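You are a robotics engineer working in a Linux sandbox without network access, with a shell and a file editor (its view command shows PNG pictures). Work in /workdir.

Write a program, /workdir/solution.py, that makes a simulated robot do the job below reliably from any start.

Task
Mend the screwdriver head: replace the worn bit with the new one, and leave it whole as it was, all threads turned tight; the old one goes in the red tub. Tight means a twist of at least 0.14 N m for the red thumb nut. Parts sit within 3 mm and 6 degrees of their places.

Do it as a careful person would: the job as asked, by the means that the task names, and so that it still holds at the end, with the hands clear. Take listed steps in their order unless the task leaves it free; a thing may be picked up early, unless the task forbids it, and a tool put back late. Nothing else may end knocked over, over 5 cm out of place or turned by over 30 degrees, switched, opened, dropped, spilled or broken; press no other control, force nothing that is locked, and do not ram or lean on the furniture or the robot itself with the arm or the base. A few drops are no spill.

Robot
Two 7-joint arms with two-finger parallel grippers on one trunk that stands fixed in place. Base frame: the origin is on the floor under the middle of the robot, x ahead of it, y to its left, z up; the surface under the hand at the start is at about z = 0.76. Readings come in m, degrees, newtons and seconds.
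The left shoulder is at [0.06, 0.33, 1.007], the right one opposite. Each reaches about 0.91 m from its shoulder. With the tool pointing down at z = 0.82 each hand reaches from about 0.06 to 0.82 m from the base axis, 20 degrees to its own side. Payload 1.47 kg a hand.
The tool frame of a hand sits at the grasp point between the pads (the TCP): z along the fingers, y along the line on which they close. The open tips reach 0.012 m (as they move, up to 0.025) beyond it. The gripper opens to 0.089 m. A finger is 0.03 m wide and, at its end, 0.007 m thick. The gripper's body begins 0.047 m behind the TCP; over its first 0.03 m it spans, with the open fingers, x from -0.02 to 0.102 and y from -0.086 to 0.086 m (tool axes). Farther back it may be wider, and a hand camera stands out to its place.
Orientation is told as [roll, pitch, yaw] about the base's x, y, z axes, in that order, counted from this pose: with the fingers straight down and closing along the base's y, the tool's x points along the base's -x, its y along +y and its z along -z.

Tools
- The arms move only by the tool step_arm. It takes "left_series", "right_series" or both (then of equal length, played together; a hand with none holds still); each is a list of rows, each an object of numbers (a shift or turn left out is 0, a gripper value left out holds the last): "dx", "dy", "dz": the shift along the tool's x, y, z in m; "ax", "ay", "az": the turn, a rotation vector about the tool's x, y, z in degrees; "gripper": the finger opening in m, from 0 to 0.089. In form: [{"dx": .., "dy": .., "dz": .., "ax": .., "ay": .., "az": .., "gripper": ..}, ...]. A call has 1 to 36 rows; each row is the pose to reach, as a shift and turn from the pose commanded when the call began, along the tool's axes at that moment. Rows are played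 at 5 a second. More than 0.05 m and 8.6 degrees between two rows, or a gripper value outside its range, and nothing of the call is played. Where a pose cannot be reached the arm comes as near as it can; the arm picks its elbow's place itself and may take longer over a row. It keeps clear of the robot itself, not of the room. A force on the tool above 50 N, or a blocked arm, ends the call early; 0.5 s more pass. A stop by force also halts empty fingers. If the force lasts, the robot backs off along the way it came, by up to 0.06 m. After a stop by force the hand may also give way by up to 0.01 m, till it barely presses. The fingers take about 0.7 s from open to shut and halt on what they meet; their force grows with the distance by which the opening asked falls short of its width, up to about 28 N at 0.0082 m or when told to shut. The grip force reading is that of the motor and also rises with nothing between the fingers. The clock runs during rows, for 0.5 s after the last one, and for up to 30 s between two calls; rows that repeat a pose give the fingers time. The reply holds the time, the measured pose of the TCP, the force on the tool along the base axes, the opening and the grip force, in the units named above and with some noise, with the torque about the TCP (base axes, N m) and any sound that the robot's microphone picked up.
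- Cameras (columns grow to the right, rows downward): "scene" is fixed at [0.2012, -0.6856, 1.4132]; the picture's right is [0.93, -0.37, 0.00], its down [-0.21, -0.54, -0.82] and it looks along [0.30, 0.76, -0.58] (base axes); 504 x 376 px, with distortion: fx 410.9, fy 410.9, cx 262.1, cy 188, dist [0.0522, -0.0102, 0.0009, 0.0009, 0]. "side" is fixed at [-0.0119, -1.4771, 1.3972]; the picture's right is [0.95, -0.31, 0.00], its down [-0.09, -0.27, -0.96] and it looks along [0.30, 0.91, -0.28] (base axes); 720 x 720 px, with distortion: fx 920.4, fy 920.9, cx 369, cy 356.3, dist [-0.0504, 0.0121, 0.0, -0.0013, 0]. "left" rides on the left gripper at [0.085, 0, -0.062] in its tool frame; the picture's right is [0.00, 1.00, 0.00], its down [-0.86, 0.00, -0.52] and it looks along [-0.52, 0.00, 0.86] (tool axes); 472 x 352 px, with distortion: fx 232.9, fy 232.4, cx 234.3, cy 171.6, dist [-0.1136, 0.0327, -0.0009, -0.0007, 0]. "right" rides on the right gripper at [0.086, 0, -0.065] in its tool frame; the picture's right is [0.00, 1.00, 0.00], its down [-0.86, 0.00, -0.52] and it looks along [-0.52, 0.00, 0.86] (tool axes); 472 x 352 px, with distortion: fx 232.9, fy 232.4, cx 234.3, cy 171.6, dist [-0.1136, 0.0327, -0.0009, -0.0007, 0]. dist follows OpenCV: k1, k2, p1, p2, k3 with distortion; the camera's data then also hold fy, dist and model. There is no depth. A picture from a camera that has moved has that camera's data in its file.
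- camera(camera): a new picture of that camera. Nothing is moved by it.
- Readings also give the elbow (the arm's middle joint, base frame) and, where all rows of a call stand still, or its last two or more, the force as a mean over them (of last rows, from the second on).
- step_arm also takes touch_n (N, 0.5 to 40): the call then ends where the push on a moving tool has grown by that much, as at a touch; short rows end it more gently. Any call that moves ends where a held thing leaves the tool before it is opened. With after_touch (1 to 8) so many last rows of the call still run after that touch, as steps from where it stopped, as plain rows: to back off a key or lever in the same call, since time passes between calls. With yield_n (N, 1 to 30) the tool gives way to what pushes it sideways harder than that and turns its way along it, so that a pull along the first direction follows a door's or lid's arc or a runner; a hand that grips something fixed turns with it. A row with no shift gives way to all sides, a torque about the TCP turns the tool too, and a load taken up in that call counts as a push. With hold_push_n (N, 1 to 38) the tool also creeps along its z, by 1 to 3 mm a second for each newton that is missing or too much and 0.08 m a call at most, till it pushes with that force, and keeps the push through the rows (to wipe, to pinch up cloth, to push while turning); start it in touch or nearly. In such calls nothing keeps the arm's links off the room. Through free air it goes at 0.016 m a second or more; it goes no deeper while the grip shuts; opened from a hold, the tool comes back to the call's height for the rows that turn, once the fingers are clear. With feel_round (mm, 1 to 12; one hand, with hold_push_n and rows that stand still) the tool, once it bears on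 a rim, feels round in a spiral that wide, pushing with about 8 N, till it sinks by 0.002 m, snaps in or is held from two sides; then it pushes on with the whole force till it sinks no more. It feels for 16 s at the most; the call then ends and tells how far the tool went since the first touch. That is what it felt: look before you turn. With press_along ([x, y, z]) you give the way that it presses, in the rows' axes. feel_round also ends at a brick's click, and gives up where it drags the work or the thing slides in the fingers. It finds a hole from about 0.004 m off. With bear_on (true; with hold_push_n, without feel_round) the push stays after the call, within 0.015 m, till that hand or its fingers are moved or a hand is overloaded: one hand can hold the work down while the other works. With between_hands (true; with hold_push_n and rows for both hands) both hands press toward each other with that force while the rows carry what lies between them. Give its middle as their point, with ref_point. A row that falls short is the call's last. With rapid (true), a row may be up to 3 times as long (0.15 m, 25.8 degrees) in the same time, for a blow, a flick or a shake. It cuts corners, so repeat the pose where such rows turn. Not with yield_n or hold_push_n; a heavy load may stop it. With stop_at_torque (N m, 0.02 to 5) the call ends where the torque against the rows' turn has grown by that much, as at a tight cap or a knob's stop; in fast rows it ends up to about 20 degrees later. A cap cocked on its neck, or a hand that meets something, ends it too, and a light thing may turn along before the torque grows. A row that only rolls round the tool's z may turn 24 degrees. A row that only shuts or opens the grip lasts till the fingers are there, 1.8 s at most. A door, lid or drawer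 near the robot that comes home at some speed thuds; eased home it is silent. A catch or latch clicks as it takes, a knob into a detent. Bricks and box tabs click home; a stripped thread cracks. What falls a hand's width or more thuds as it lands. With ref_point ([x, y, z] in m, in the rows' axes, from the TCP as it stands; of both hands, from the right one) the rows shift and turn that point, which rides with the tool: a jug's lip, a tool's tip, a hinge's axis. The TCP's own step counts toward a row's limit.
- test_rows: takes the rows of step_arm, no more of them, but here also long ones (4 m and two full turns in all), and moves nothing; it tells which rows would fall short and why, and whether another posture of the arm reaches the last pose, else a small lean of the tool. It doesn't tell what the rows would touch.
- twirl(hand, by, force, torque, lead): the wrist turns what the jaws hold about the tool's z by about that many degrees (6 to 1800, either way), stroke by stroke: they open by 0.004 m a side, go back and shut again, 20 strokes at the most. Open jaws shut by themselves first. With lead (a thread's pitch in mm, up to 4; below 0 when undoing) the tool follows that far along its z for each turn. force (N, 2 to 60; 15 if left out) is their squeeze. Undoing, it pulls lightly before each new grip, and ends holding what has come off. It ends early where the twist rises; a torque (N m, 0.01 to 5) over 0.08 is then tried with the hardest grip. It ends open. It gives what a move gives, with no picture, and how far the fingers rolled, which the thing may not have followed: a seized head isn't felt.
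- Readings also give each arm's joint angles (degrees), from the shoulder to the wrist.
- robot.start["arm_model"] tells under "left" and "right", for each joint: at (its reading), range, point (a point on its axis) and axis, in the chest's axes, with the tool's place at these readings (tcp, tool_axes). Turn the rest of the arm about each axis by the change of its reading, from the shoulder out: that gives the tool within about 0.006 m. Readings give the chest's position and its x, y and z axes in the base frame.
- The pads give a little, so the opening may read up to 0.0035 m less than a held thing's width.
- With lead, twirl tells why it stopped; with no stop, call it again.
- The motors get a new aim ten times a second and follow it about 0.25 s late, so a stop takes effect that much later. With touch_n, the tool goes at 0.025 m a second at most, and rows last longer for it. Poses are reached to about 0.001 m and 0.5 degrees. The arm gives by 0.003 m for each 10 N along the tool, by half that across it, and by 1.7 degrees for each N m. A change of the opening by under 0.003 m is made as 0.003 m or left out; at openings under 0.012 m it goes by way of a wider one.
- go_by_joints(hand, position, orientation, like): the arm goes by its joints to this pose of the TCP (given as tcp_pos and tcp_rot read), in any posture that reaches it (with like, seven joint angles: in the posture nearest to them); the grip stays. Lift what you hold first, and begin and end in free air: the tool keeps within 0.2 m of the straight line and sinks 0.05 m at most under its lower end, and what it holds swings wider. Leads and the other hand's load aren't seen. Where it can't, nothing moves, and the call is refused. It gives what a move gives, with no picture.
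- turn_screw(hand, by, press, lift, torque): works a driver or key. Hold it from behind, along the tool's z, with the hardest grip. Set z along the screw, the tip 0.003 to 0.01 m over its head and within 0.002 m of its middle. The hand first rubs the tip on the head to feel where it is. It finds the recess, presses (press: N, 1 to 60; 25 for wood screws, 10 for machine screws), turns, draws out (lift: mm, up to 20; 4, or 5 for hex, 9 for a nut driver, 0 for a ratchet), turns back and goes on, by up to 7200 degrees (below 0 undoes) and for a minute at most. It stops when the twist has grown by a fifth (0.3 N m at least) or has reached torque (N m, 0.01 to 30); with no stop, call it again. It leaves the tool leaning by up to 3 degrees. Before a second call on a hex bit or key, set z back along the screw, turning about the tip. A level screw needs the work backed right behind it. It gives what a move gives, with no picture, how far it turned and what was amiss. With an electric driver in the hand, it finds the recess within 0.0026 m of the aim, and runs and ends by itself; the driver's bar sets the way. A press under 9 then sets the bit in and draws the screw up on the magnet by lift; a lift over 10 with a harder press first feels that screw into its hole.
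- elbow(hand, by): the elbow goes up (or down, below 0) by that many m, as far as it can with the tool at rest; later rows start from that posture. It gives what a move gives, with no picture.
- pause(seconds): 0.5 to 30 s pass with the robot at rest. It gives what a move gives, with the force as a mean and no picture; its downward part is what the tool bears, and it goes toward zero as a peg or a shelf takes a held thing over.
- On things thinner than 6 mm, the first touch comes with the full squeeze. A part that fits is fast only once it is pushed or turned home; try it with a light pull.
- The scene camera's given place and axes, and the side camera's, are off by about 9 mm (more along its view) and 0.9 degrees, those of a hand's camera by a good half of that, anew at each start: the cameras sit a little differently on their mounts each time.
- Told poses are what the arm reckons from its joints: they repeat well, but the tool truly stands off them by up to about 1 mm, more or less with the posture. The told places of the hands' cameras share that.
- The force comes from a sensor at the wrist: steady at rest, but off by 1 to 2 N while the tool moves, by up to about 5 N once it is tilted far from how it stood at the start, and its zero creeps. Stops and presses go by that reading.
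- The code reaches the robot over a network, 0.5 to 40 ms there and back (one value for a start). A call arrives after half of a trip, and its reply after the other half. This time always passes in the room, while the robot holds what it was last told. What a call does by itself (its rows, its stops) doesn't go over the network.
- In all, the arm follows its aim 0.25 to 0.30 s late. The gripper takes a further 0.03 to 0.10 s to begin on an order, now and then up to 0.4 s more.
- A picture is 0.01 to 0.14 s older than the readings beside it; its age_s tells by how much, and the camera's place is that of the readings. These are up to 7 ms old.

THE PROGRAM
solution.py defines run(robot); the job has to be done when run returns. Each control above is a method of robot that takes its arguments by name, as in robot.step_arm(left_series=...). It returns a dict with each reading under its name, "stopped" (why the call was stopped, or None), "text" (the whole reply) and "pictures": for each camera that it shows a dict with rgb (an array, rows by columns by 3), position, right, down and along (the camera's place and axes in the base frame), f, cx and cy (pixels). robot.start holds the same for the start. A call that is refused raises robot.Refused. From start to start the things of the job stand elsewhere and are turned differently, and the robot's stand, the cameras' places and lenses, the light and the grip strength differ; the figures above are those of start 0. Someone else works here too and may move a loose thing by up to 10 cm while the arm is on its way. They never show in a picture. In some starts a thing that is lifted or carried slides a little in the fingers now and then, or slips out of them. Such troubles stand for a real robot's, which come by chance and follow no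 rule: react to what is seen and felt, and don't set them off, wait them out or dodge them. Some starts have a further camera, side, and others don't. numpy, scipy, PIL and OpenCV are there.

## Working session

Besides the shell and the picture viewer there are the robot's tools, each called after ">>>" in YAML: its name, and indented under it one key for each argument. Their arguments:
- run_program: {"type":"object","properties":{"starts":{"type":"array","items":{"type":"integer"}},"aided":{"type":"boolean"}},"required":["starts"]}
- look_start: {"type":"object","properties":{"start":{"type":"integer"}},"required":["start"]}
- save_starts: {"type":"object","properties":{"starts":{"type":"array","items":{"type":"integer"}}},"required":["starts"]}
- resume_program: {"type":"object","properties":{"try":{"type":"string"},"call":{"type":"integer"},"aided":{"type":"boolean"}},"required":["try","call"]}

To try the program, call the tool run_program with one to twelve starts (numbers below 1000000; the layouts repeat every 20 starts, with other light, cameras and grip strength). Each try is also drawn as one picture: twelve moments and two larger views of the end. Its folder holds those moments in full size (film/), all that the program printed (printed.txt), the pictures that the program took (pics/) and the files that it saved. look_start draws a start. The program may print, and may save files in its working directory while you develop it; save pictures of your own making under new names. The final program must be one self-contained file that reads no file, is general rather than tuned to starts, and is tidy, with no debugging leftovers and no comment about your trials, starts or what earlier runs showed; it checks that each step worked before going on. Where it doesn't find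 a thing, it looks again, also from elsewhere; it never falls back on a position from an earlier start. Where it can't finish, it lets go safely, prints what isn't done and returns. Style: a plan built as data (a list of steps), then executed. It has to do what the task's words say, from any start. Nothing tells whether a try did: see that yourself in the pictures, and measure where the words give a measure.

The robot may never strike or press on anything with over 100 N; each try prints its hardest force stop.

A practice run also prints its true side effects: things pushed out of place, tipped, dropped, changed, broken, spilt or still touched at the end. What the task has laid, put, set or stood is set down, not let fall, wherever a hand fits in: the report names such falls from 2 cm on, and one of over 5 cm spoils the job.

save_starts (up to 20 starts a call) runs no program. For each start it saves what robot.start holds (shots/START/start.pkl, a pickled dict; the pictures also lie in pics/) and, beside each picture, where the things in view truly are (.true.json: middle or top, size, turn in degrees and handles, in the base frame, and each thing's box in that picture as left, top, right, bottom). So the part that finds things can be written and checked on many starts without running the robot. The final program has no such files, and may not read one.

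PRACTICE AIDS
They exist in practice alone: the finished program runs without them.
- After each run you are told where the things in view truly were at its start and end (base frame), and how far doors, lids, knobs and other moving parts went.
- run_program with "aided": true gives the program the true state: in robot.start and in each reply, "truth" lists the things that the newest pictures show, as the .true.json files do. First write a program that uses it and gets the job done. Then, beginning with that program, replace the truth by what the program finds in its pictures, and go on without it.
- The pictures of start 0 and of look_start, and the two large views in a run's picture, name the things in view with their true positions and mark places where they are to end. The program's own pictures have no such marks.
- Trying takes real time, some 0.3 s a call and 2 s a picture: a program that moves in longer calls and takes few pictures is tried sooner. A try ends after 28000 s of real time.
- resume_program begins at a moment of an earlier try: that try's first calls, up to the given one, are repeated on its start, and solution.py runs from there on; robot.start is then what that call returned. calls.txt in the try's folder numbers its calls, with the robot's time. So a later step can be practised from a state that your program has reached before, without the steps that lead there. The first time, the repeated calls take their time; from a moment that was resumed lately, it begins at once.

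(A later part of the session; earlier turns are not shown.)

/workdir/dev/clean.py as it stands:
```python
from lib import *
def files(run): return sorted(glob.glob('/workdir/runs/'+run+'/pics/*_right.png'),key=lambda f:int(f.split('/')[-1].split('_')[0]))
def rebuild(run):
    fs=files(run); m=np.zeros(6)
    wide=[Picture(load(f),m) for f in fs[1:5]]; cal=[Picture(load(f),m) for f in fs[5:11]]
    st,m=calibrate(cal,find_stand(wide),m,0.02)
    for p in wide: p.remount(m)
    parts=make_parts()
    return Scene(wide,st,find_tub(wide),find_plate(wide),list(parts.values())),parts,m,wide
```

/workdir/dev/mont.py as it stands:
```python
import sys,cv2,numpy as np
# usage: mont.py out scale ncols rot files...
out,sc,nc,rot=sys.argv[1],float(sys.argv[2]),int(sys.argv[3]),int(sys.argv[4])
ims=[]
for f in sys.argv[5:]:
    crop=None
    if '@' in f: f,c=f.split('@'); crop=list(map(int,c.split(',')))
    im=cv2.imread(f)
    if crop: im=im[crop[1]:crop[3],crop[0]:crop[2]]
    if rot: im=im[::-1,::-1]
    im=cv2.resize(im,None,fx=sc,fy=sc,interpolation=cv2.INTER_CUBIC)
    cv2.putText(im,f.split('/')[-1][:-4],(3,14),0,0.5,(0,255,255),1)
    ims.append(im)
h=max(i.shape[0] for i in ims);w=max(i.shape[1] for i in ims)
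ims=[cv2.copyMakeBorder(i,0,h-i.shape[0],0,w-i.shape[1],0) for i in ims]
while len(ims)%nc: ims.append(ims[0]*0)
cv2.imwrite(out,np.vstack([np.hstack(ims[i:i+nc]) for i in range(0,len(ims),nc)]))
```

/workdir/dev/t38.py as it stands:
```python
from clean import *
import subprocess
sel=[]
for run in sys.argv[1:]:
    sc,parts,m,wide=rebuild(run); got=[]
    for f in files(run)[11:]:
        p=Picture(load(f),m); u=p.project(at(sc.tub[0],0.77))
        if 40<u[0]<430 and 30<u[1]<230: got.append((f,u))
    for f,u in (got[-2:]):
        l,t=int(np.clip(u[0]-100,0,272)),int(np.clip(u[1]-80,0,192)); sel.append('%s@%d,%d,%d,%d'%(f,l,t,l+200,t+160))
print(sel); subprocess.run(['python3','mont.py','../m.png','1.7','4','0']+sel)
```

>>> run_program:
  starts: [88,85,97,98,99,100,101,102,103,104,105,106]

```text
start 88: the program ran to its end; ended at 1032 s after 595 calls; force stops 0; side effects: none; picture: runs/041_start88/film.png
truly, at the start (base frame, m): service stand middle [0.422, -0.099, 0.83], turned -46.0 degrees; new bit middle [0.435, -0.45, 0.8], turned -73.0 degrees; brass barrel middle [0.422, -0.099, 0.848], turned -46.0 degrees; nose yoke middle [0.416, -0.105, 0.897], turned -46.0 degrees; red thumb nut middle [0.394, -0.071, 0.891], turned -46.0 degrees; red thumb nut middle [0.45, -0.128, 0.891], turned -46.0 degrees; head scrap top [0.464, 0.128, 0.764], turned -91.0 degrees; red tub middle [0.464, 0.128, 0.777], turned -91.0 degrees; green bit stand middle [0.435, -0.45, 0.769], turned -73.0 degrees
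truly, at the end (base frame, m): service stand middle [0.421, -0.099, 0.83], turned -46.0 degrees; new bit middle [0.421, -0.1, 0.859], turned 107.0 degrees; brass barrel middle [0.421, -0.1, 0.848], turned -176.0 degrees; nose yoke middle [0.416, -0.105, 0.897], turned -46.0 degrees; red thumb nut middle [0.393, -0.071, 0.891], turned -176.0 degrees; red thumb nut middle [0.449, -0.128, 0.891], turned 66.0 degrees; worn bit middle [0.464, 0.125, 0.767], turned -1.0 degrees; head scrap top [0.464, 0.128, 0.764], turned -91.0 degrees; screwdriver head leaflet middle [0.759, -0.208, 0.893], turned -95.0 degrees; round sticker middle [0.617, -0.284, 0.76], turned -22.0 degrees; red tub middle [0.464, 0.128, 0.777], turned -91.0 degrees; tape strip middle [0.568, -0.346, 0.76], turned -93.0 degrees
truly, parts that move: tester power switch turns from -24 (shut) to 24 (open) degrees: -24 at the start, -24 to -24 on the way, -24 at the end; test button slides from 0 (shut) to 2 (open) mm: -0 at the start, -0 to -0 on the way, -0 at the end; screwdriver trigger turns from 0 (shut) to 3 (open) degrees: -0 at the start, -0 to -0 on the way, -0 at the end; screwdriver direction switch slides from -4 (shut) to 4 (open) mm: -4 at the start, -4 to -4 on the way, -4 at the end
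The head is whole again with the new bit, and the worn bit lies in the tub.

start 85: the program ran to its end; ended at 987 s after 586 calls; force stops 0; side effects: none; picture: runs/041_start85/film.png
truly, at the start (base frame, m): service stand middle [0.595, -0.089, 0.83], turned -59.0 degrees; new bit middle [0.597, -0.378, 0.8], turned -120.0 degrees; brass barrel middle [0.595, -0.089, 0.848], turned -59.0 degrees; nose yoke middle [0.588, -0.093, 0.897], turned -59.0 degrees; red thumb nut middle [0.574, -0.055, 0.891], turned -59.0 degrees; red thumb nut middle [0.616, -0.123, 0.891], turned -59.0 degrees; head scrap top [0.472, 0.174, 0.764], turned -96.0 degrees; red tub middle [0.472, 0.174, 0.777], turned -96.0 degrees
truly, at the end (base frame, m): service stand middle [0.596, -0.089, 0.83], turned -59.0 degrees; new bit middle [0.596, -0.089, 0.859], turned 46.0 degrees; brass barrel middle [0.596, -0.089, 0.848], turned -161.0 degrees; nose yoke middle [0.589, -0.093, 0.897], turned -58.0 degrees; red thumb nut middle [0.575, -0.055, 0.891], turned 49.0 degrees; red thumb nut middle [0.616, -0.123, 0.891], turned 153.0 degrees; worn bit middle [0.47, 0.171, 0.767], turned -175.0 degrees; head scrap top [0.472, 0.174, 0.764], turned -96.0 degrees; screwdriver head leaflet middle [0.861, -0.071, 0.893], turned -85.0 degrees; round sticker middle [0.729, -0.177, 0.76], turned -13.0 degrees; tape strip middle [0.691, -0.247, 0.76], turned -84.0 degrees; green bit stand middle [0.597, -0.378, 0.769], turned -120.0 degrees
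truly, parts that move: screwdriver trigger turns from 0 (shut) to 3 (open) degrees: -0 at the start, -0 to -0 on the way, -0 at the end; screwdriver direction switch slides from -4 (shut) to 4 (open) mm: -4 at the start, -4 to -4 on the way, -4 at the end; vibration dial turns from -110 (shut) to 110 (open) degrees: -0 at the start, -0 to -0 on the way, -0 at the end; separator door turns from 0 (shut) to 110 (open) degrees: 0 at the start, 0 to 0 on the way, 0 at the end; tester power switch turns from -24 (shut) to 24 (open) degrees: -24 at the start, -24 to -24 on the way, -24 at the end; test button slides from 0 (shut) to 2 (open) mm: -0 at the start, -0 to -0 on the way, -0 at the end
The head is whole again with the new bit, and the worn bit lies in the tub.

start 97: the program ran to its end; ended at 980 s after 588 calls; force stops 0; side effects: none; picture: runs/041_start97/film.png
truly, at the start (base frame, m): service stand middle [0.573, -0.103, 0.83], turned -70.0 degrees; new bit middle [0.534, -0.398, 0.8], turned -103.0 degrees; brass barrel middle [0.573, -0.103, 0.848], turned -70.0 degrees; nose yoke middle [0.565, -0.105, 0.897], turned -70.0 degrees; red thumb nut middle [0.559, -0.065, 0.891], turned -70.0 degrees; red thumb nut middle [0.586, -0.14, 0.891], turned -70.0 degrees; head scrap top [0.572, 0.161, 0.764], turned -126.0 degrees; red tub middle [0.572, 0.161, 0.777], turned -126.0 degrees
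truly, at the end (base frame, m): service stand middle [0.573, -0.103, 0.83], turned -70.0 degrees; new bit middle [0.573, -0.103, 0.859], turned -127.0 degrees; brass barrel middle [0.574, -0.103, 0.848], turned -134.0 degrees; nose yoke middle [0.565, -0.105, 0.897], turned -70.0 degrees; red thumb nut middle [0.559, -0.065, 0.891], turned 57.0 degrees; red thumb nut middle [0.586, -0.14, 0.891], turned -17.0 degrees; head scrap top [0.572, 0.161, 0.764], turned -126.0 degrees; green bit stand middle [0.534, -0.398, 0.769], turned -103.0 degrees
truly, parts that move: separator door turns from 0 (shut) to 110 (open) degrees: 0 at the start, 0 to 0 on the way, 0 at the end; screwdriver trigger turns from 0 (shut) to 3 (open) degrees: -0 at the start, -0 to -0 on the way, -0 at the end; screwdriver direction switch slides from -4 (shut) to 4 (open) mm: -4 at the start, -4 to -4 on the way, -4 at the end; tester power switch turns from -24 (shut) to 24 (open) degrees: -24 at the start, -24 to -24 on the way, -24 at the end; test button slides from 0 (shut) to 2 (open) mm: -0 at the start, -0 to -0 on the way, -0 at the end
The head is whole again with the new bit, and the worn bit lies in the tub.

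start 98: the program ran to its end; ended at 1165 s after 726 calls; force stops 0; side effects: none; picture: runs/041_start98/film.png
truly, at the start (base frame, m): service stand middle [0.39, -0.084, 0.83], turned -32.0 degrees; new bit middle [0.565, -0.289, 0.8], turned -119.0 degrees; brass barrel middle [0.39, -0.084, 0.848], turned -32.0 degrees; nose yoke middle [0.385, -0.091, 0.897], turned -32.0 degrees; red thumb nut middle [0.356, -0.063, 0.891], turned -32.0 degrees; red thumb nut middle [0.424, -0.104, 0.891], turned -32.0 degrees; head scrap top [0.474, 0.199, 0.764], turned -56.0 degrees; red tub middle [0.474, 0.199, 0.777], turned -56.0 degrees; green bit stand middle [0.565, -0.289, 0.769], turned -119.0 degrees
truly, at the end (base frame, m): service stand middle [0.39, -0.084, 0.83], turned -32.0 degrees; new bit middle [0.39, -0.084, 0.859], turned 0.0 degrees; brass barrel middle [0.39, -0.083, 0.848], turned -123.0 degrees; nose yoke middle [0.386, -0.09, 0.897], turned -32.0 degrees; red thumb nut middle [0.356, -0.063, 0.891], turned 81.0 degrees; red thumb nut middle [0.424, -0.104, 0.891], turned -163.0 degrees; worn bit middle [0.475, 0.196, 0.767], turned 29.0 degrees; head scrap top [0.474, 0.199, 0.764], turned -56.0 degrees; green bit stand middle [0.565, -0.289, 0.769], turned -119.0 degrees; tape strip middle [0.654, -0.21, 0.76], turned -88.0 degrees; round sticker middle [0.697, -0.144, 0.76], turned -17.0 degrees
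truly, parts that move: separator door turns from 0 (shut) to 110 (open) degrees: 0 at the start, 0 to 0 on the way, 0 at the end; vibration dial turns from -110 (shut) to 110 (open) degrees: -0 at the start, -0 to -0 on the way, -0 at the end; screwdriver trigger turns from 0 (shut) to 3 (open) degrees: -0 at the start, -0 to -0 on the way, -0 at the end; feeder power switch turns from -24 (shut) to 24 (open) degrees: 24 at the start, 24 to 24 on the way, 24 at the end; screwdriver direction switch slides from -4 (shut) to 4 (open) mm: -4 at the start, -4 to -4 on the way, -4 at the end; test button slides from 0 (shut) to 2 (open) mm: -0 at the start, -0 to -0 on the way, -0 at the end
take_off spring: the part slipped in the fingers
fit new bit: the part slipped in the fingers
The head is whole again with the new bit, and the worn bit lies in the tub.

start 99: the program ran to its end; ended at 1312 s after 818 calls; force stops 0; side effects: none; picture: runs/041_start99/film.png
truly, at the start (base frame, m): service stand middle [0.364, -0.129, 0.83], turned -81.0 degrees; new bit middle [0.436, -0.302, 0.8], turned -131.0 degrees; brass barrel middle [0.364, -0.129, 0.848], turned -81.0 degrees; nose yoke middle [0.355, -0.13, 0.897], turned -81.0 degrees; red thumb nut middle [0.358, -0.089, 0.891], turned -81.0 degrees; red thumb nut middle [0.37, -0.168, 0.891], turned -81.0 degrees; head scrap top [0.481, 0.261, 0.764], turned -121.0 degrees; red tub middle [0.481, 0.261, 0.777], turned -121.0 degrees; green bit stand middle [0.436, -0.302, 0.769], turned -131.0 degrees
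truly, at the end (base frame, m): service stand middle [0.364, -0.129, 0.83], turned -81.0 degrees; new bit middle [0.364, -0.129, 0.859], turned 177.0 degrees; brass barrel middle [0.365, -0.128, 0.848], turned -163.0 degrees; nose yoke middle [0.356, -0.13, 0.897], turned -81.0 degrees; red thumb nut middle [0.358, -0.089, 0.891], turned -136.0 degrees; red thumb nut middle [0.37, -0.168, 0.891], turned 131.0 degrees; worn bit middle [0.484, 0.265, 0.767], turned -29.0 degrees; head scrap top [0.481, 0.261, 0.764], turned -121.0 degrees; green bit stand middle [0.436, -0.302, 0.769], turned -131.0 degrees; tape strip middle [0.604, -0.211, 0.76], turned -94.0 degrees; round sticker middle [0.655, -0.15, 0.76], turned -24.0 degrees
truly, parts that move: separator door turns from 0 (shut) to 110 (open) degrees: 0 at the start, 0 to 0 on the way, 0 at the end; vibration dial turns from -110 (shut) to 110 (open) degrees: -0 at the start, -0 to -0 on the way, -0 at the end; screwdriver trigger turns from 0 (shut) to 3 (open) degrees: -0 at the start, -0 to -0 on the way, -0 at the end; screwdriver direction switch slides from -4 (shut) to 4 (open) mm: -4 at the start, -4 to -4 on the way, -4 at the end; hopper lid turns from 0 (shut) to 108 (open) degrees: -0 at the start, -0 to -0 on the way, -0 at the end
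take_off yoke: the part slipped in the fingers
fit yoke: the part slipped in the fingers
screw_on second nut: the part slipped in the fingers
The head is whole again with the new bit, and the worn bit lies in the tub.

start 100: the program ran to its end; ended at 1138 s after 709 calls; force stops 0; side effects: none; picture: runs/041_start100/film.png
truly, at the start (base frame, m): service stand middle [0.567, -0.022, 0.83], turned -67.0 degrees; new bit middle [0.466, -0.333, 0.8], turned -76.0 degrees; brass barrel middle [0.567, -0.022, 0.848], turned -67.0 degrees; nose yoke middle [0.559, -0.026, 0.897], turned -67.0 degrees; red thumb nut middle [0.551, 0.014, 0.891], turned -67.0 degrees; red thumb nut middle [0.583, -0.059, 0.891], turned -67.0 degrees; head scrap top [0.416, 0.181, 0.764], turned -111.0 degrees; green bit stand middle [0.466, -0.333, 0.769], turned -76.0 degrees; red tub middle [0.416, 0.181, 0.777], turned -111.0 degrees; tape strip middle [0.63, -0.222, 0.76], turned -87.0 degrees; round sticker middle [0.672, -0.155, 0.76], turned -17.0 degrees; screwdriver head leaflet middle [0.804, -0.055, 0.893], turned -84.0 degrees; module holder middle [0.574, 0.348, 0.775], turned -84.0 degrees
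truly, at the end (base frame, m): service stand middle [0.566, -0.023, 0.83], turned -67.0 degrees; new bit middle [0.566, -0.023, 0.859], turned -113.0 degrees; brass barrel middle [0.566, -0.022, 0.848], turned 7.0 degrees; nose yoke middle [0.559, -0.025, 0.897], turned -67.0 degrees; red thumb nut middle [0.551, 0.014, 0.891], turned -34.0 degrees; red thumb nut middle [0.582, -0.059, 0.891], turned -144.0 degrees; worn bit middle [0.414, 0.179, 0.767], turned -22.0 degrees; head scrap top [0.416, 0.181, 0.764], turned -111.0 degrees; green bit stand middle [0.465, -0.333, 0.769], turned -77.0 degrees; tape strip middle [0.63, -0.222, 0.76], turned -87.0 degrees
truly, parts that move: separator door turns from 0 (shut) to 110 (open) degrees: 0 at the start, 0 to 0 on the way, 0 at the end; screwdriver trigger turns from 0 (shut) to 3 (open) degrees: -0 at the start, -0 to -0 on the way, -0 at the end; screwdriver direction switch slides from -4 (shut) to 4 (open) mm: -4 at the start, -4 to -4 on the way, -4 at the end; tester power switch turns from -24 (shut) to 24 (open) degrees: -24 at the start, -24 to -24 on the way, -24 at the end; test button slides from 0 (shut) to 2 (open) mm: -0 at the start, -0 to -0 on the way, -0 at the end
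fit barrel: the part slipped in the fingers
The head is whole again with the new bit, and the worn bit lies in the tub.

start 101: the program ran to its end; ended at 1014 s after 623 calls; force stops 0; side effects: none; picture: runs/041_start101/film.png
truly, at the start (base frame, m): service stand middle [0.568, -0.207, 0.83], turned -116.0 degrees; new bit middle [0.514, -0.379, 0.8], turned -91.0 degrees; brass barrel middle [0.568, -0.207, 0.848], turned -116.0 degrees; nose yoke middle [0.56, -0.203, 0.897], turned -116.0 degrees; red thumb nut middle [0.586, -0.171, 0.891], turned -116.0 degrees; red thumb nut middle [0.55, -0.243, 0.891], turned -116.0 degrees; head scrap top [0.472, 0.163, 0.764], turned -102.0 degrees; red tub middle [0.472, 0.163, 0.777], turned -102.0 degrees; green bit stand middle [0.514, -0.379, 0.769], turned -91.0 degrees; tape strip middle [0.629, -0.256, 0.76], turned -89.0 degrees; module holder middle [0.588, 0.316, 0.775], turned -85.0 degrees
truly, at the end (base frame, m): service stand middle [0.568, -0.207, 0.83], turned -116.0 degrees; new bit middle [0.568, -0.207, 0.859], turned -163.0 degrees; brass barrel middle [0.568, -0.206, 0.848], turned 146.0 degrees; nose yoke middle [0.561, -0.203, 0.897], turned -117.0 degrees; red thumb nut middle [0.586, -0.171, 0.891], turned 144.0 degrees; red thumb nut middle [0.55, -0.243, 0.891], turned 135.0 degrees; worn bit middle [0.475, 0.159, 0.767], turned -9.0 degrees; head scrap top [0.472, 0.163, 0.764], turned -102.0 degrees; tape strip middle [0.629, -0.256, 0.76], turned -89.0 degrees; green bit stand middle [0.514, -0.379, 0.769], turned -91.0 degrees; round sticker middle [0.673, -0.191, 0.76], turned -18.0 degrees; screwdriver head leaflet middle [0.791, -0.091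, 0.893], turned -86.0 degrees; torn foam tray middle [0.728, -0.408, 0.767], turned -92.0 degrees; separator door middle [0.721, -0.608, 0.974], turned to 0.0 degrees (shut 0.0, open 110.0)
truly, parts that move: separator door turns from 0 (shut) to 110 (open) degrees: 0 at the start, 0 to 0 on the way, 0 at the end; vibration dial turns from -110 (shut) to 110 (open) degrees: -0 at the start, -0 to -0 on the way, -0 at the end; feeder power switch turns from -24 (shut) to 24 (open) degrees: 24 at the start, 24 to 24 on the way, 24 at the end; screwdriver trigger turns from 0 (shut) to 3 (open) degrees: -0 at the start, -0 to -0 on the way, -0 at the end; screwdriver direction switch slides from -4 (shut) to 4 (open) mm: -4 at the start, -4 to -4 on the way, -4 at the end; test button slides from 0 (shut) to 2 (open) mm: -0 at the start, -0 to -0 on the way, -0 at the end
screw_on second nut: the second nut is not where it was seen
The head is whole again with the new bit, and the worn bit lies in the tub.

start 102: the program ran to its end; ended at 981 s after 583 calls; force stops 0; side effects: none; picture: runs/041_start102/film.png
truly, at the start (base frame, m): service stand middle [0.451, -0.238, 0.83], turned -65.0 degrees; new bit middle [0.397, -0.403, 0.8], turned -123.0 degrees; brass barrel middle [0.451, -0.238, 0.848], turned -65.0 degrees; nose yoke middle [0.443, -0.242, 0.897], turned -65.0 degrees; red thumb nut middle [0.434, -0.202, 0.891], turned -65.0 degrees; red thumb nut middle [0.468, -0.275, 0.891], turned -65.0 degrees; head scrap top [0.434, 0.128, 0.764], turned -68.0 degrees; red tub middle [0.434, 0.128, 0.777], turned -68.0 degrees; separator door middle [0.654, -0.666, 0.974], turned to 0.0 degrees (shut 0.0, open 110.0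); vibration dial middle [0.646, -0.733, 1.068], turned to -0.0 degrees (shut -110.0, open 110.0); green bit stand middle [0.397, -0.403, 0.769], turned -123.0 degrees; clear screw tube middle [0.539, -0.684, 0.823]; screwdriver trigger middle [0.478, -0.688, 0.803], turned to -0.0 degrees (shut 0.0, open 3.0); auto-feed screwdriver middle [0.519, -0.637, 0.782], turned -141.0 degrees; screwdriver direction switch middle [0.428, -0.724, 0.8], slid to -0.004 (shut -0.004, open 0.004); counter reset button middle [0.687, -0.791, 1.062], slid to -0.0 (shut 0.0, open 0.002)
truly, at the end (base frame, m): service stand middle [0.451, -0.239, 0.83], turned -65.0 degrees; new bit middle [0.451, -0.238, 0.859], turned 36.0 degrees; brass barrel middle [0.452, -0.238, 0.848], turned -148.0 degrees; nose yoke middle [0.444, -0.242, 0.897], turned -65.0 degrees; red thumb nut middle [0.434, -0.202, 0.891], turned 167.0 degrees; red thumb nut middle [0.468, -0.275, 0.891], turned 99.0 degrees; worn bit middle [0.436, 0.126, 0.767], turned 30.0 degrees; head scrap top [0.434, 0.128, 0.764], turned -68.0 degrees; tape strip middle [0.575, -0.31, 0.76], turned -91.0 degrees; green bit stand middle [0.397, -0.403, 0.769], turned -123.0 degrees; round sticker middle [0.622, -0.247, 0.76], turned -21.0 degrees; screwdriver head leaflet middle [0.738, -0.16, 0.893], turned -91.0 degrees; torn foam tray middle [0.669, -0.466, 0.767], turned -94.0 degrees
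truly, parts that move: separator door turns from 0 (shut) to 110 (open) degrees: 0 at the start, 0 to 0 on the way, 0 at the end; vibration dial turns from -110 (shut) to 110 (open) degrees: -0 at the start, -0 to -0 on the way, -0 at the end; screwdriver trigger turns from 0 (shut) to 3 (open) degrees: -0 at the start, -0 to -0 on the way, -0 at the end; screwdriver direction switch slides from -4 (shut) to 4 (open) mm: -4 at the start, -4 to -4 on the way, -4 at the end; counter reset button slides from 0 (shut) to 2 (open) mm: -0 at the start, -0 to -0 on the way, -0 at the end; tester power switch turns from -24 (shut) to 24 (open) degrees: -24 at the start, -24 to -24 on the way, -24 at the end; test button slides from 0 (shut) to 2 (open) mm: -0 at the start, -0 to -0 on the way, -0 at the end
The head is whole again with the new bit, and the worn bit lies in the tub.

start 103: the program ran to its end; ended at 975 s after 576 calls; force stops 0; side effects: none; picture: runs/041_start103/film.png
truly, at the start (base frame, m): service stand middle [0.437, -0.195, 0.83], turned -82.0 degrees; new bit middle [0.428, -0.485, 0.8], turned -122.0 degrees; brass barrel middle [0.437, -0.195, 0.848], turned -82.0 degrees; nose yoke middle [0.428, -0.196, 0.897], turned -82.0 degrees; red thumb nut middle [0.431, -0.155, 0.891], turned -82.0 degrees; red thumb nut middle [0.442, -0.234, 0.891], turned -82.0 degrees; head scrap top [0.465, 0.052, 0.764], turned -77.0 degrees; green bit stand middle [0.428, -0.485, 0.769], turned -122.0 degrees; tape strip middle [0.597, -0.376, 0.76], turned -92.0 degrees; separator door middle [0.669, -0.733, 0.974], turned to 0.0 degrees (shut 0.0, open 110.0); round sticker middle [0.646, -0.313, 0.76], turned -22.0 degrees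; vibration dial middle [0.659, -0.8, 1.068], turned to -0.0 degrees (shut -110.0, open 110.0); torn foam tray middle [0.688, -0.534, 0.767], turned -95.0 degrees; clear screw tube middle [0.554, -0.749, 0.823]; auto-feed screwdriver middle [0.535, -0.702, 0.782], turned -142.0 degrees; screwdriver trigger middle [0.492, -0.752, 0.803], turned to -0.0 degrees (shut 0.0, open 3.0)
truly, at the end (base frame, m): service stand middle [0.437, -0.195, 0.83], turned -82.0 degrees; new bit middle [0.437, -0.195, 0.859], turned -145.0 degrees; brass barrel middle [0.437, -0.194, 0.848], turned -160.0 degrees; nose yoke middle [0.429, -0.196, 0.897], turned -82.0 degrees; red thumb nut middle [0.431, -0.155, 0.891], turned -167.0 degrees; red thumb nut middle [0.443, -0.234, 0.891], turned -63.0 degrees; worn bit middle [0.466, 0.049, 0.767], turned 16.0 degrees; head scrap top [0.465, 0.052, 0.764], turned -77.0 degrees; tape strip middle [0.597, -0.376, 0.76], turned -92.0 degrees; round sticker middle [0.646, -0.313, 0.76], turned -22.0 degrees; green bit stand middle [0.428, -0.485, 0.769], turned -122.0 degrees; screwdriver head leaflet middle [0.788, -0.221, 0.893], turned -93.0 degrees; red tub middle [0.465, 0.052, 0.777], turned -77.0 degrees
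truly, parts that move: separator door turns from 0 (shut) to 110 (open) degrees: 0 at the start, 0 to 0 on the way, 0 at the end; vibration dial turns from -110 (shut) to 110 (open) degrees: -0 at the start, -0 to -0 on the way, -0 at the end; screwdriver trigger turns from 0 (shut) to 3 (open) degrees: -0 at the start, -0 to -0 on the way, -0 at the end; tester power switch turns from -24 (shut) to 24 (open) degrees: -24 at the start, -24 to -24 on the way, -24 at the end; test button slides from 0 (shut) to 2 (open) mm: -0 at the start, -0 to -0 on the way, -0 at the end; feeder power switch turns from -24 (shut) to 24 (open) degrees: 24 at the start, 24 to 24 on the way, 24 at the end; screwdriver direction switch slides from -4 (shut) to 4 (open) mm: -4 at the start, -4 to -4 on the way, -4 at the end
The head is whole again with the new bit, and the worn bit lies in the tub.

start 104: the program ran to its end; ended at 988 s after 596 calls; force stops 0; side effects: none; picture: runs/041_start104/film.png
truly, at the start (base frame, m): service stand middle [0.539, -0.172, 0.83], turned -138.0 degrees; new bit middle [0.579, -0.359, 0.8], turned -115.0 degrees; brass barrel middle [0.539, -0.172, 0.848], turned -138.0 degrees; nose yoke middle [0.534, -0.166, 0.897], turned -138.0 degrees; red thumb nut middle [0.569, -0.145, 0.891], turned -138.0 degrees; red thumb nut middle [0.51, -0.199, 0.891], turned -138.0 degrees; head scrap top [0.483, 0.231, 0.764], turned -53.0 degrees; red tub middle [0.483, 0.231, 0.777], turned -53.0 degrees
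truly, at the end (base frame, m): service stand middle [0.539, -0.172, 0.83], turned -138.0 degrees; new bit middle [0.539, -0.172, 0.859], turned 143.0 degrees; brass barrel middle [0.54, -0.172, 0.848], turned 146.0 degrees; nose yoke middle [0.534, -0.166, 0.897], turned -137.0 degrees; red thumb nut middle [0.569, -0.145, 0.891], turned -157.0 degrees; red thumb nut middle [0.51, -0.199, 0.891], turned 86.0 degrees; worn bit middle [0.486, 0.229, 0.767], turned 30.0 degrees; head scrap top [0.483, 0.231, 0.764], turned -53.0 degrees; green bit stand middle [0.579, -0.359, 0.769], turned -115.0 degrees; tape strip middle [0.689, -0.232, 0.76], turned -90.0 degrees; screwdriver head leaflet middle [0.814, -0.076, 0.893], turned -88.0 degrees
truly, parts that move: vibration dial turns from -110 (shut) to 110 (open) degrees: -0 at the start, -0 to -0 on the way, -0 at the end; separator door turns from 0 (shut) to 110 (open) degrees: 0 at the start, 0 to 0 on the way, 0 at the end; screwdriver trigger turns from 0 (shut) to 3 (open) degrees: -0 at the start, -0 to -0 on the way, -0 at the end; screwdriver direction switch slides from -4 (shut) to 4 (open) mm: -4 at the start, -4 to -4 on the way, -4 at the end; feeder power switch turns from -24 (shut) to 24 (open) degrees: 24 at the start, 24 to 24 on the way, 24 at the end
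The head is whole again with the new bit, and the worn bit lies in the tub.

start 105: the program ran to its end; ended at 1031 s after 610 calls; force stops 0; side effects: none; picture: runs/041_start105/film.png
truly, at the start (base frame, m): service stand middle [0.595, -0.089, 0.83], turned -59.0 degrees; new bit middle [0.597, -0.378, 0.8], turned -120.0 degrees; brass barrel middle [0.595, -0.089, 0.848], turned -59.0 degrees; nose yoke middle [0.588, -0.093, 0.897], turned -59.0 degrees; red thumb nut middle [0.574, -0.055, 0.891], turned -59.0 degrees; red thumb nut middle [0.616, -0.123, 0.891], turned -59.0 degrees; head scrap top [0.472, 0.174, 0.764], turned -96.0 degrees; red tub middle [0.472, 0.174, 0.777], turned -96.0 degrees; module holder middle [0.599, 0.319, 0.775], turned -80.0 degrees
truly, at the end (base frame, m): service stand middle [0.595, -0.089, 0.83], turned -58.0 degrees; new bit middle [0.595, -0.089, 0.859], turned 46.0 degrees; brass barrel middle [0.596, -0.089, 0.848], turned -158.0 degrees; nose yoke middle [0.589, -0.093, 0.897], turned -58.0 degrees; red thumb nut middle [0.574, -0.055, 0.891], turned 167.0 degrees; red thumb nut middle [0.616, -0.123, 0.891], turned 95.0 degrees; head scrap top [0.472, 0.174, 0.764], turned -96.0 degrees; screwdriver head leaflet middle [0.861, -0.071, 0.893], turned -85.0 degrees; round sticker middle [0.729, -0.177, 0.76], turned -13.0 degrees; tape strip middle [0.691, -0.247, 0.76], turned -84.0 degrees; green bit stand middle [0.597, -0.378, 0.769], turned -120.0 degrees
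truly, parts that move: screwdriver trigger turns from 0 (shut) to 3 (open) degrees: -0 at the start, -0 to -0 on the way, -0 at the end; screwdriver direction switch slides from -4 (shut) to 4 (open) mm: -4 at the start, -4 to -4 on the way, -4 at the end; separator door turns from 0 (shut) to 110 (open) degrees: 0 at the start, 0 to 0 on the way, 0 at the end; tester power switch turns from -24 (shut) to 24 (open) degrees: -24 at the start, -24 to -24 on the way, -24 at the end; test button slides from 0 (shut) to 2 (open) mm: -0 at the start, -0 to -0 on the way, -0 at the end; manual feed button slides from 0 (shut) to 2 (open) mm: -0 at the start, -0 to -0 on the way, -0 at the end; change bit button slides from 0 (shut) to 2 (open) mm: -0 at the start, -0 to -0 on the way, -0 at the end
The head is whole again with the new bit, and the worn bit lies in the tub.

start 106: the program ran to its end; ended at 1096 s after 646 calls; force stops 0; side effects: none; picture: runs/041_start106/film.png
truly, at the start (base frame, m): service stand middle [0.579, -0.038, 0.83], turned -109.0 degrees; new bit middle [0.575, -0.322, 0.8], turned -61.0 degrees; brass barrel middle [0.579, -0.038, 0.848], turned -109.0 degrees; nose yoke middle [0.571, -0.035, 0.897], turned -109.0 degrees; red thumb nut middle [0.592, 0.0, 0.891], turned -109.0 degrees; red thumb nut middle [0.566, -0.076, 0.891], turned -109.0 degrees; head scrap top [0.557, 0.138, 0.764], turned -85.0 degrees; red tub middle [0.557, 0.138, 0.777], turned -85.0 degrees
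truly, at the end (base frame, m): service stand middle [0.579, -0.038, 0.83], turned -109.0 degrees; new bit middle [0.579, -0.037, 0.859], turned -140.0 degrees; brass barrel middle [0.58, -0.037, 0.848], turned 167.0 degrees; nose yoke middle [0.572, -0.035, 0.897], turned -109.0 degrees; red thumb nut middle [0.592, 0.0, 0.891], turned 127.0 degrees; red thumb nut middle [0.566, -0.076, 0.891], turned 136.0 degrees; worn bit middle [0.555, 0.134, 0.767], turned 164.0 degrees; head scrap top [0.557, 0.138, 0.764], turned -85.0 degrees; green bit stand middle [0.575, -0.322, 0.769], turned -61.0 degrees
truly, parts that move: screwdriver direction switch slides from -4 (shut) to 4 (open) mm: -4 at the start, -4 to -4 on the way, -4 at the end; screwdriver trigger turns from 0 (shut) to 3 (open) degrees: -0 at the start, -0 to -0 on the way, -0 at the end; vibration dial turns from -110 (shut) to 110 (open) degrees: -0 at the start, -0 to -0 on the way, -0 at the end; separator door turns from 0 (shut) to 110 (open) degrees: 0 at the start, 0 to 0 on the way, 0 at the end; feeder power switch turns from -24 (shut) to 24 (open) degrees: 24 at the start, 24 to 24 on the way, 24 at the end
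fit collar: the fingers did not close on the collar
The head is whole again with the new bit, and the worn bit lies in the tub.
```

```bash
cd /workdir; cmp solution.py runs/041_start106/solution.py && echo same && cp solution.py dev/sol_041.py; cd dev; python3 t38.py 041_start97 041_start105
```

```text
same
['/workdir/runs/041_start97/pics/290_right.png@133,56,333,216', '/workdir/runs/041_start97/pics/447_right.png@272,92,472,252', '/workdir/runs/041_start105/pics/290_right.png@135,56,335,216', '/workdir/runs/041_start105/pics/301_right.png@136,56,336,216']
```

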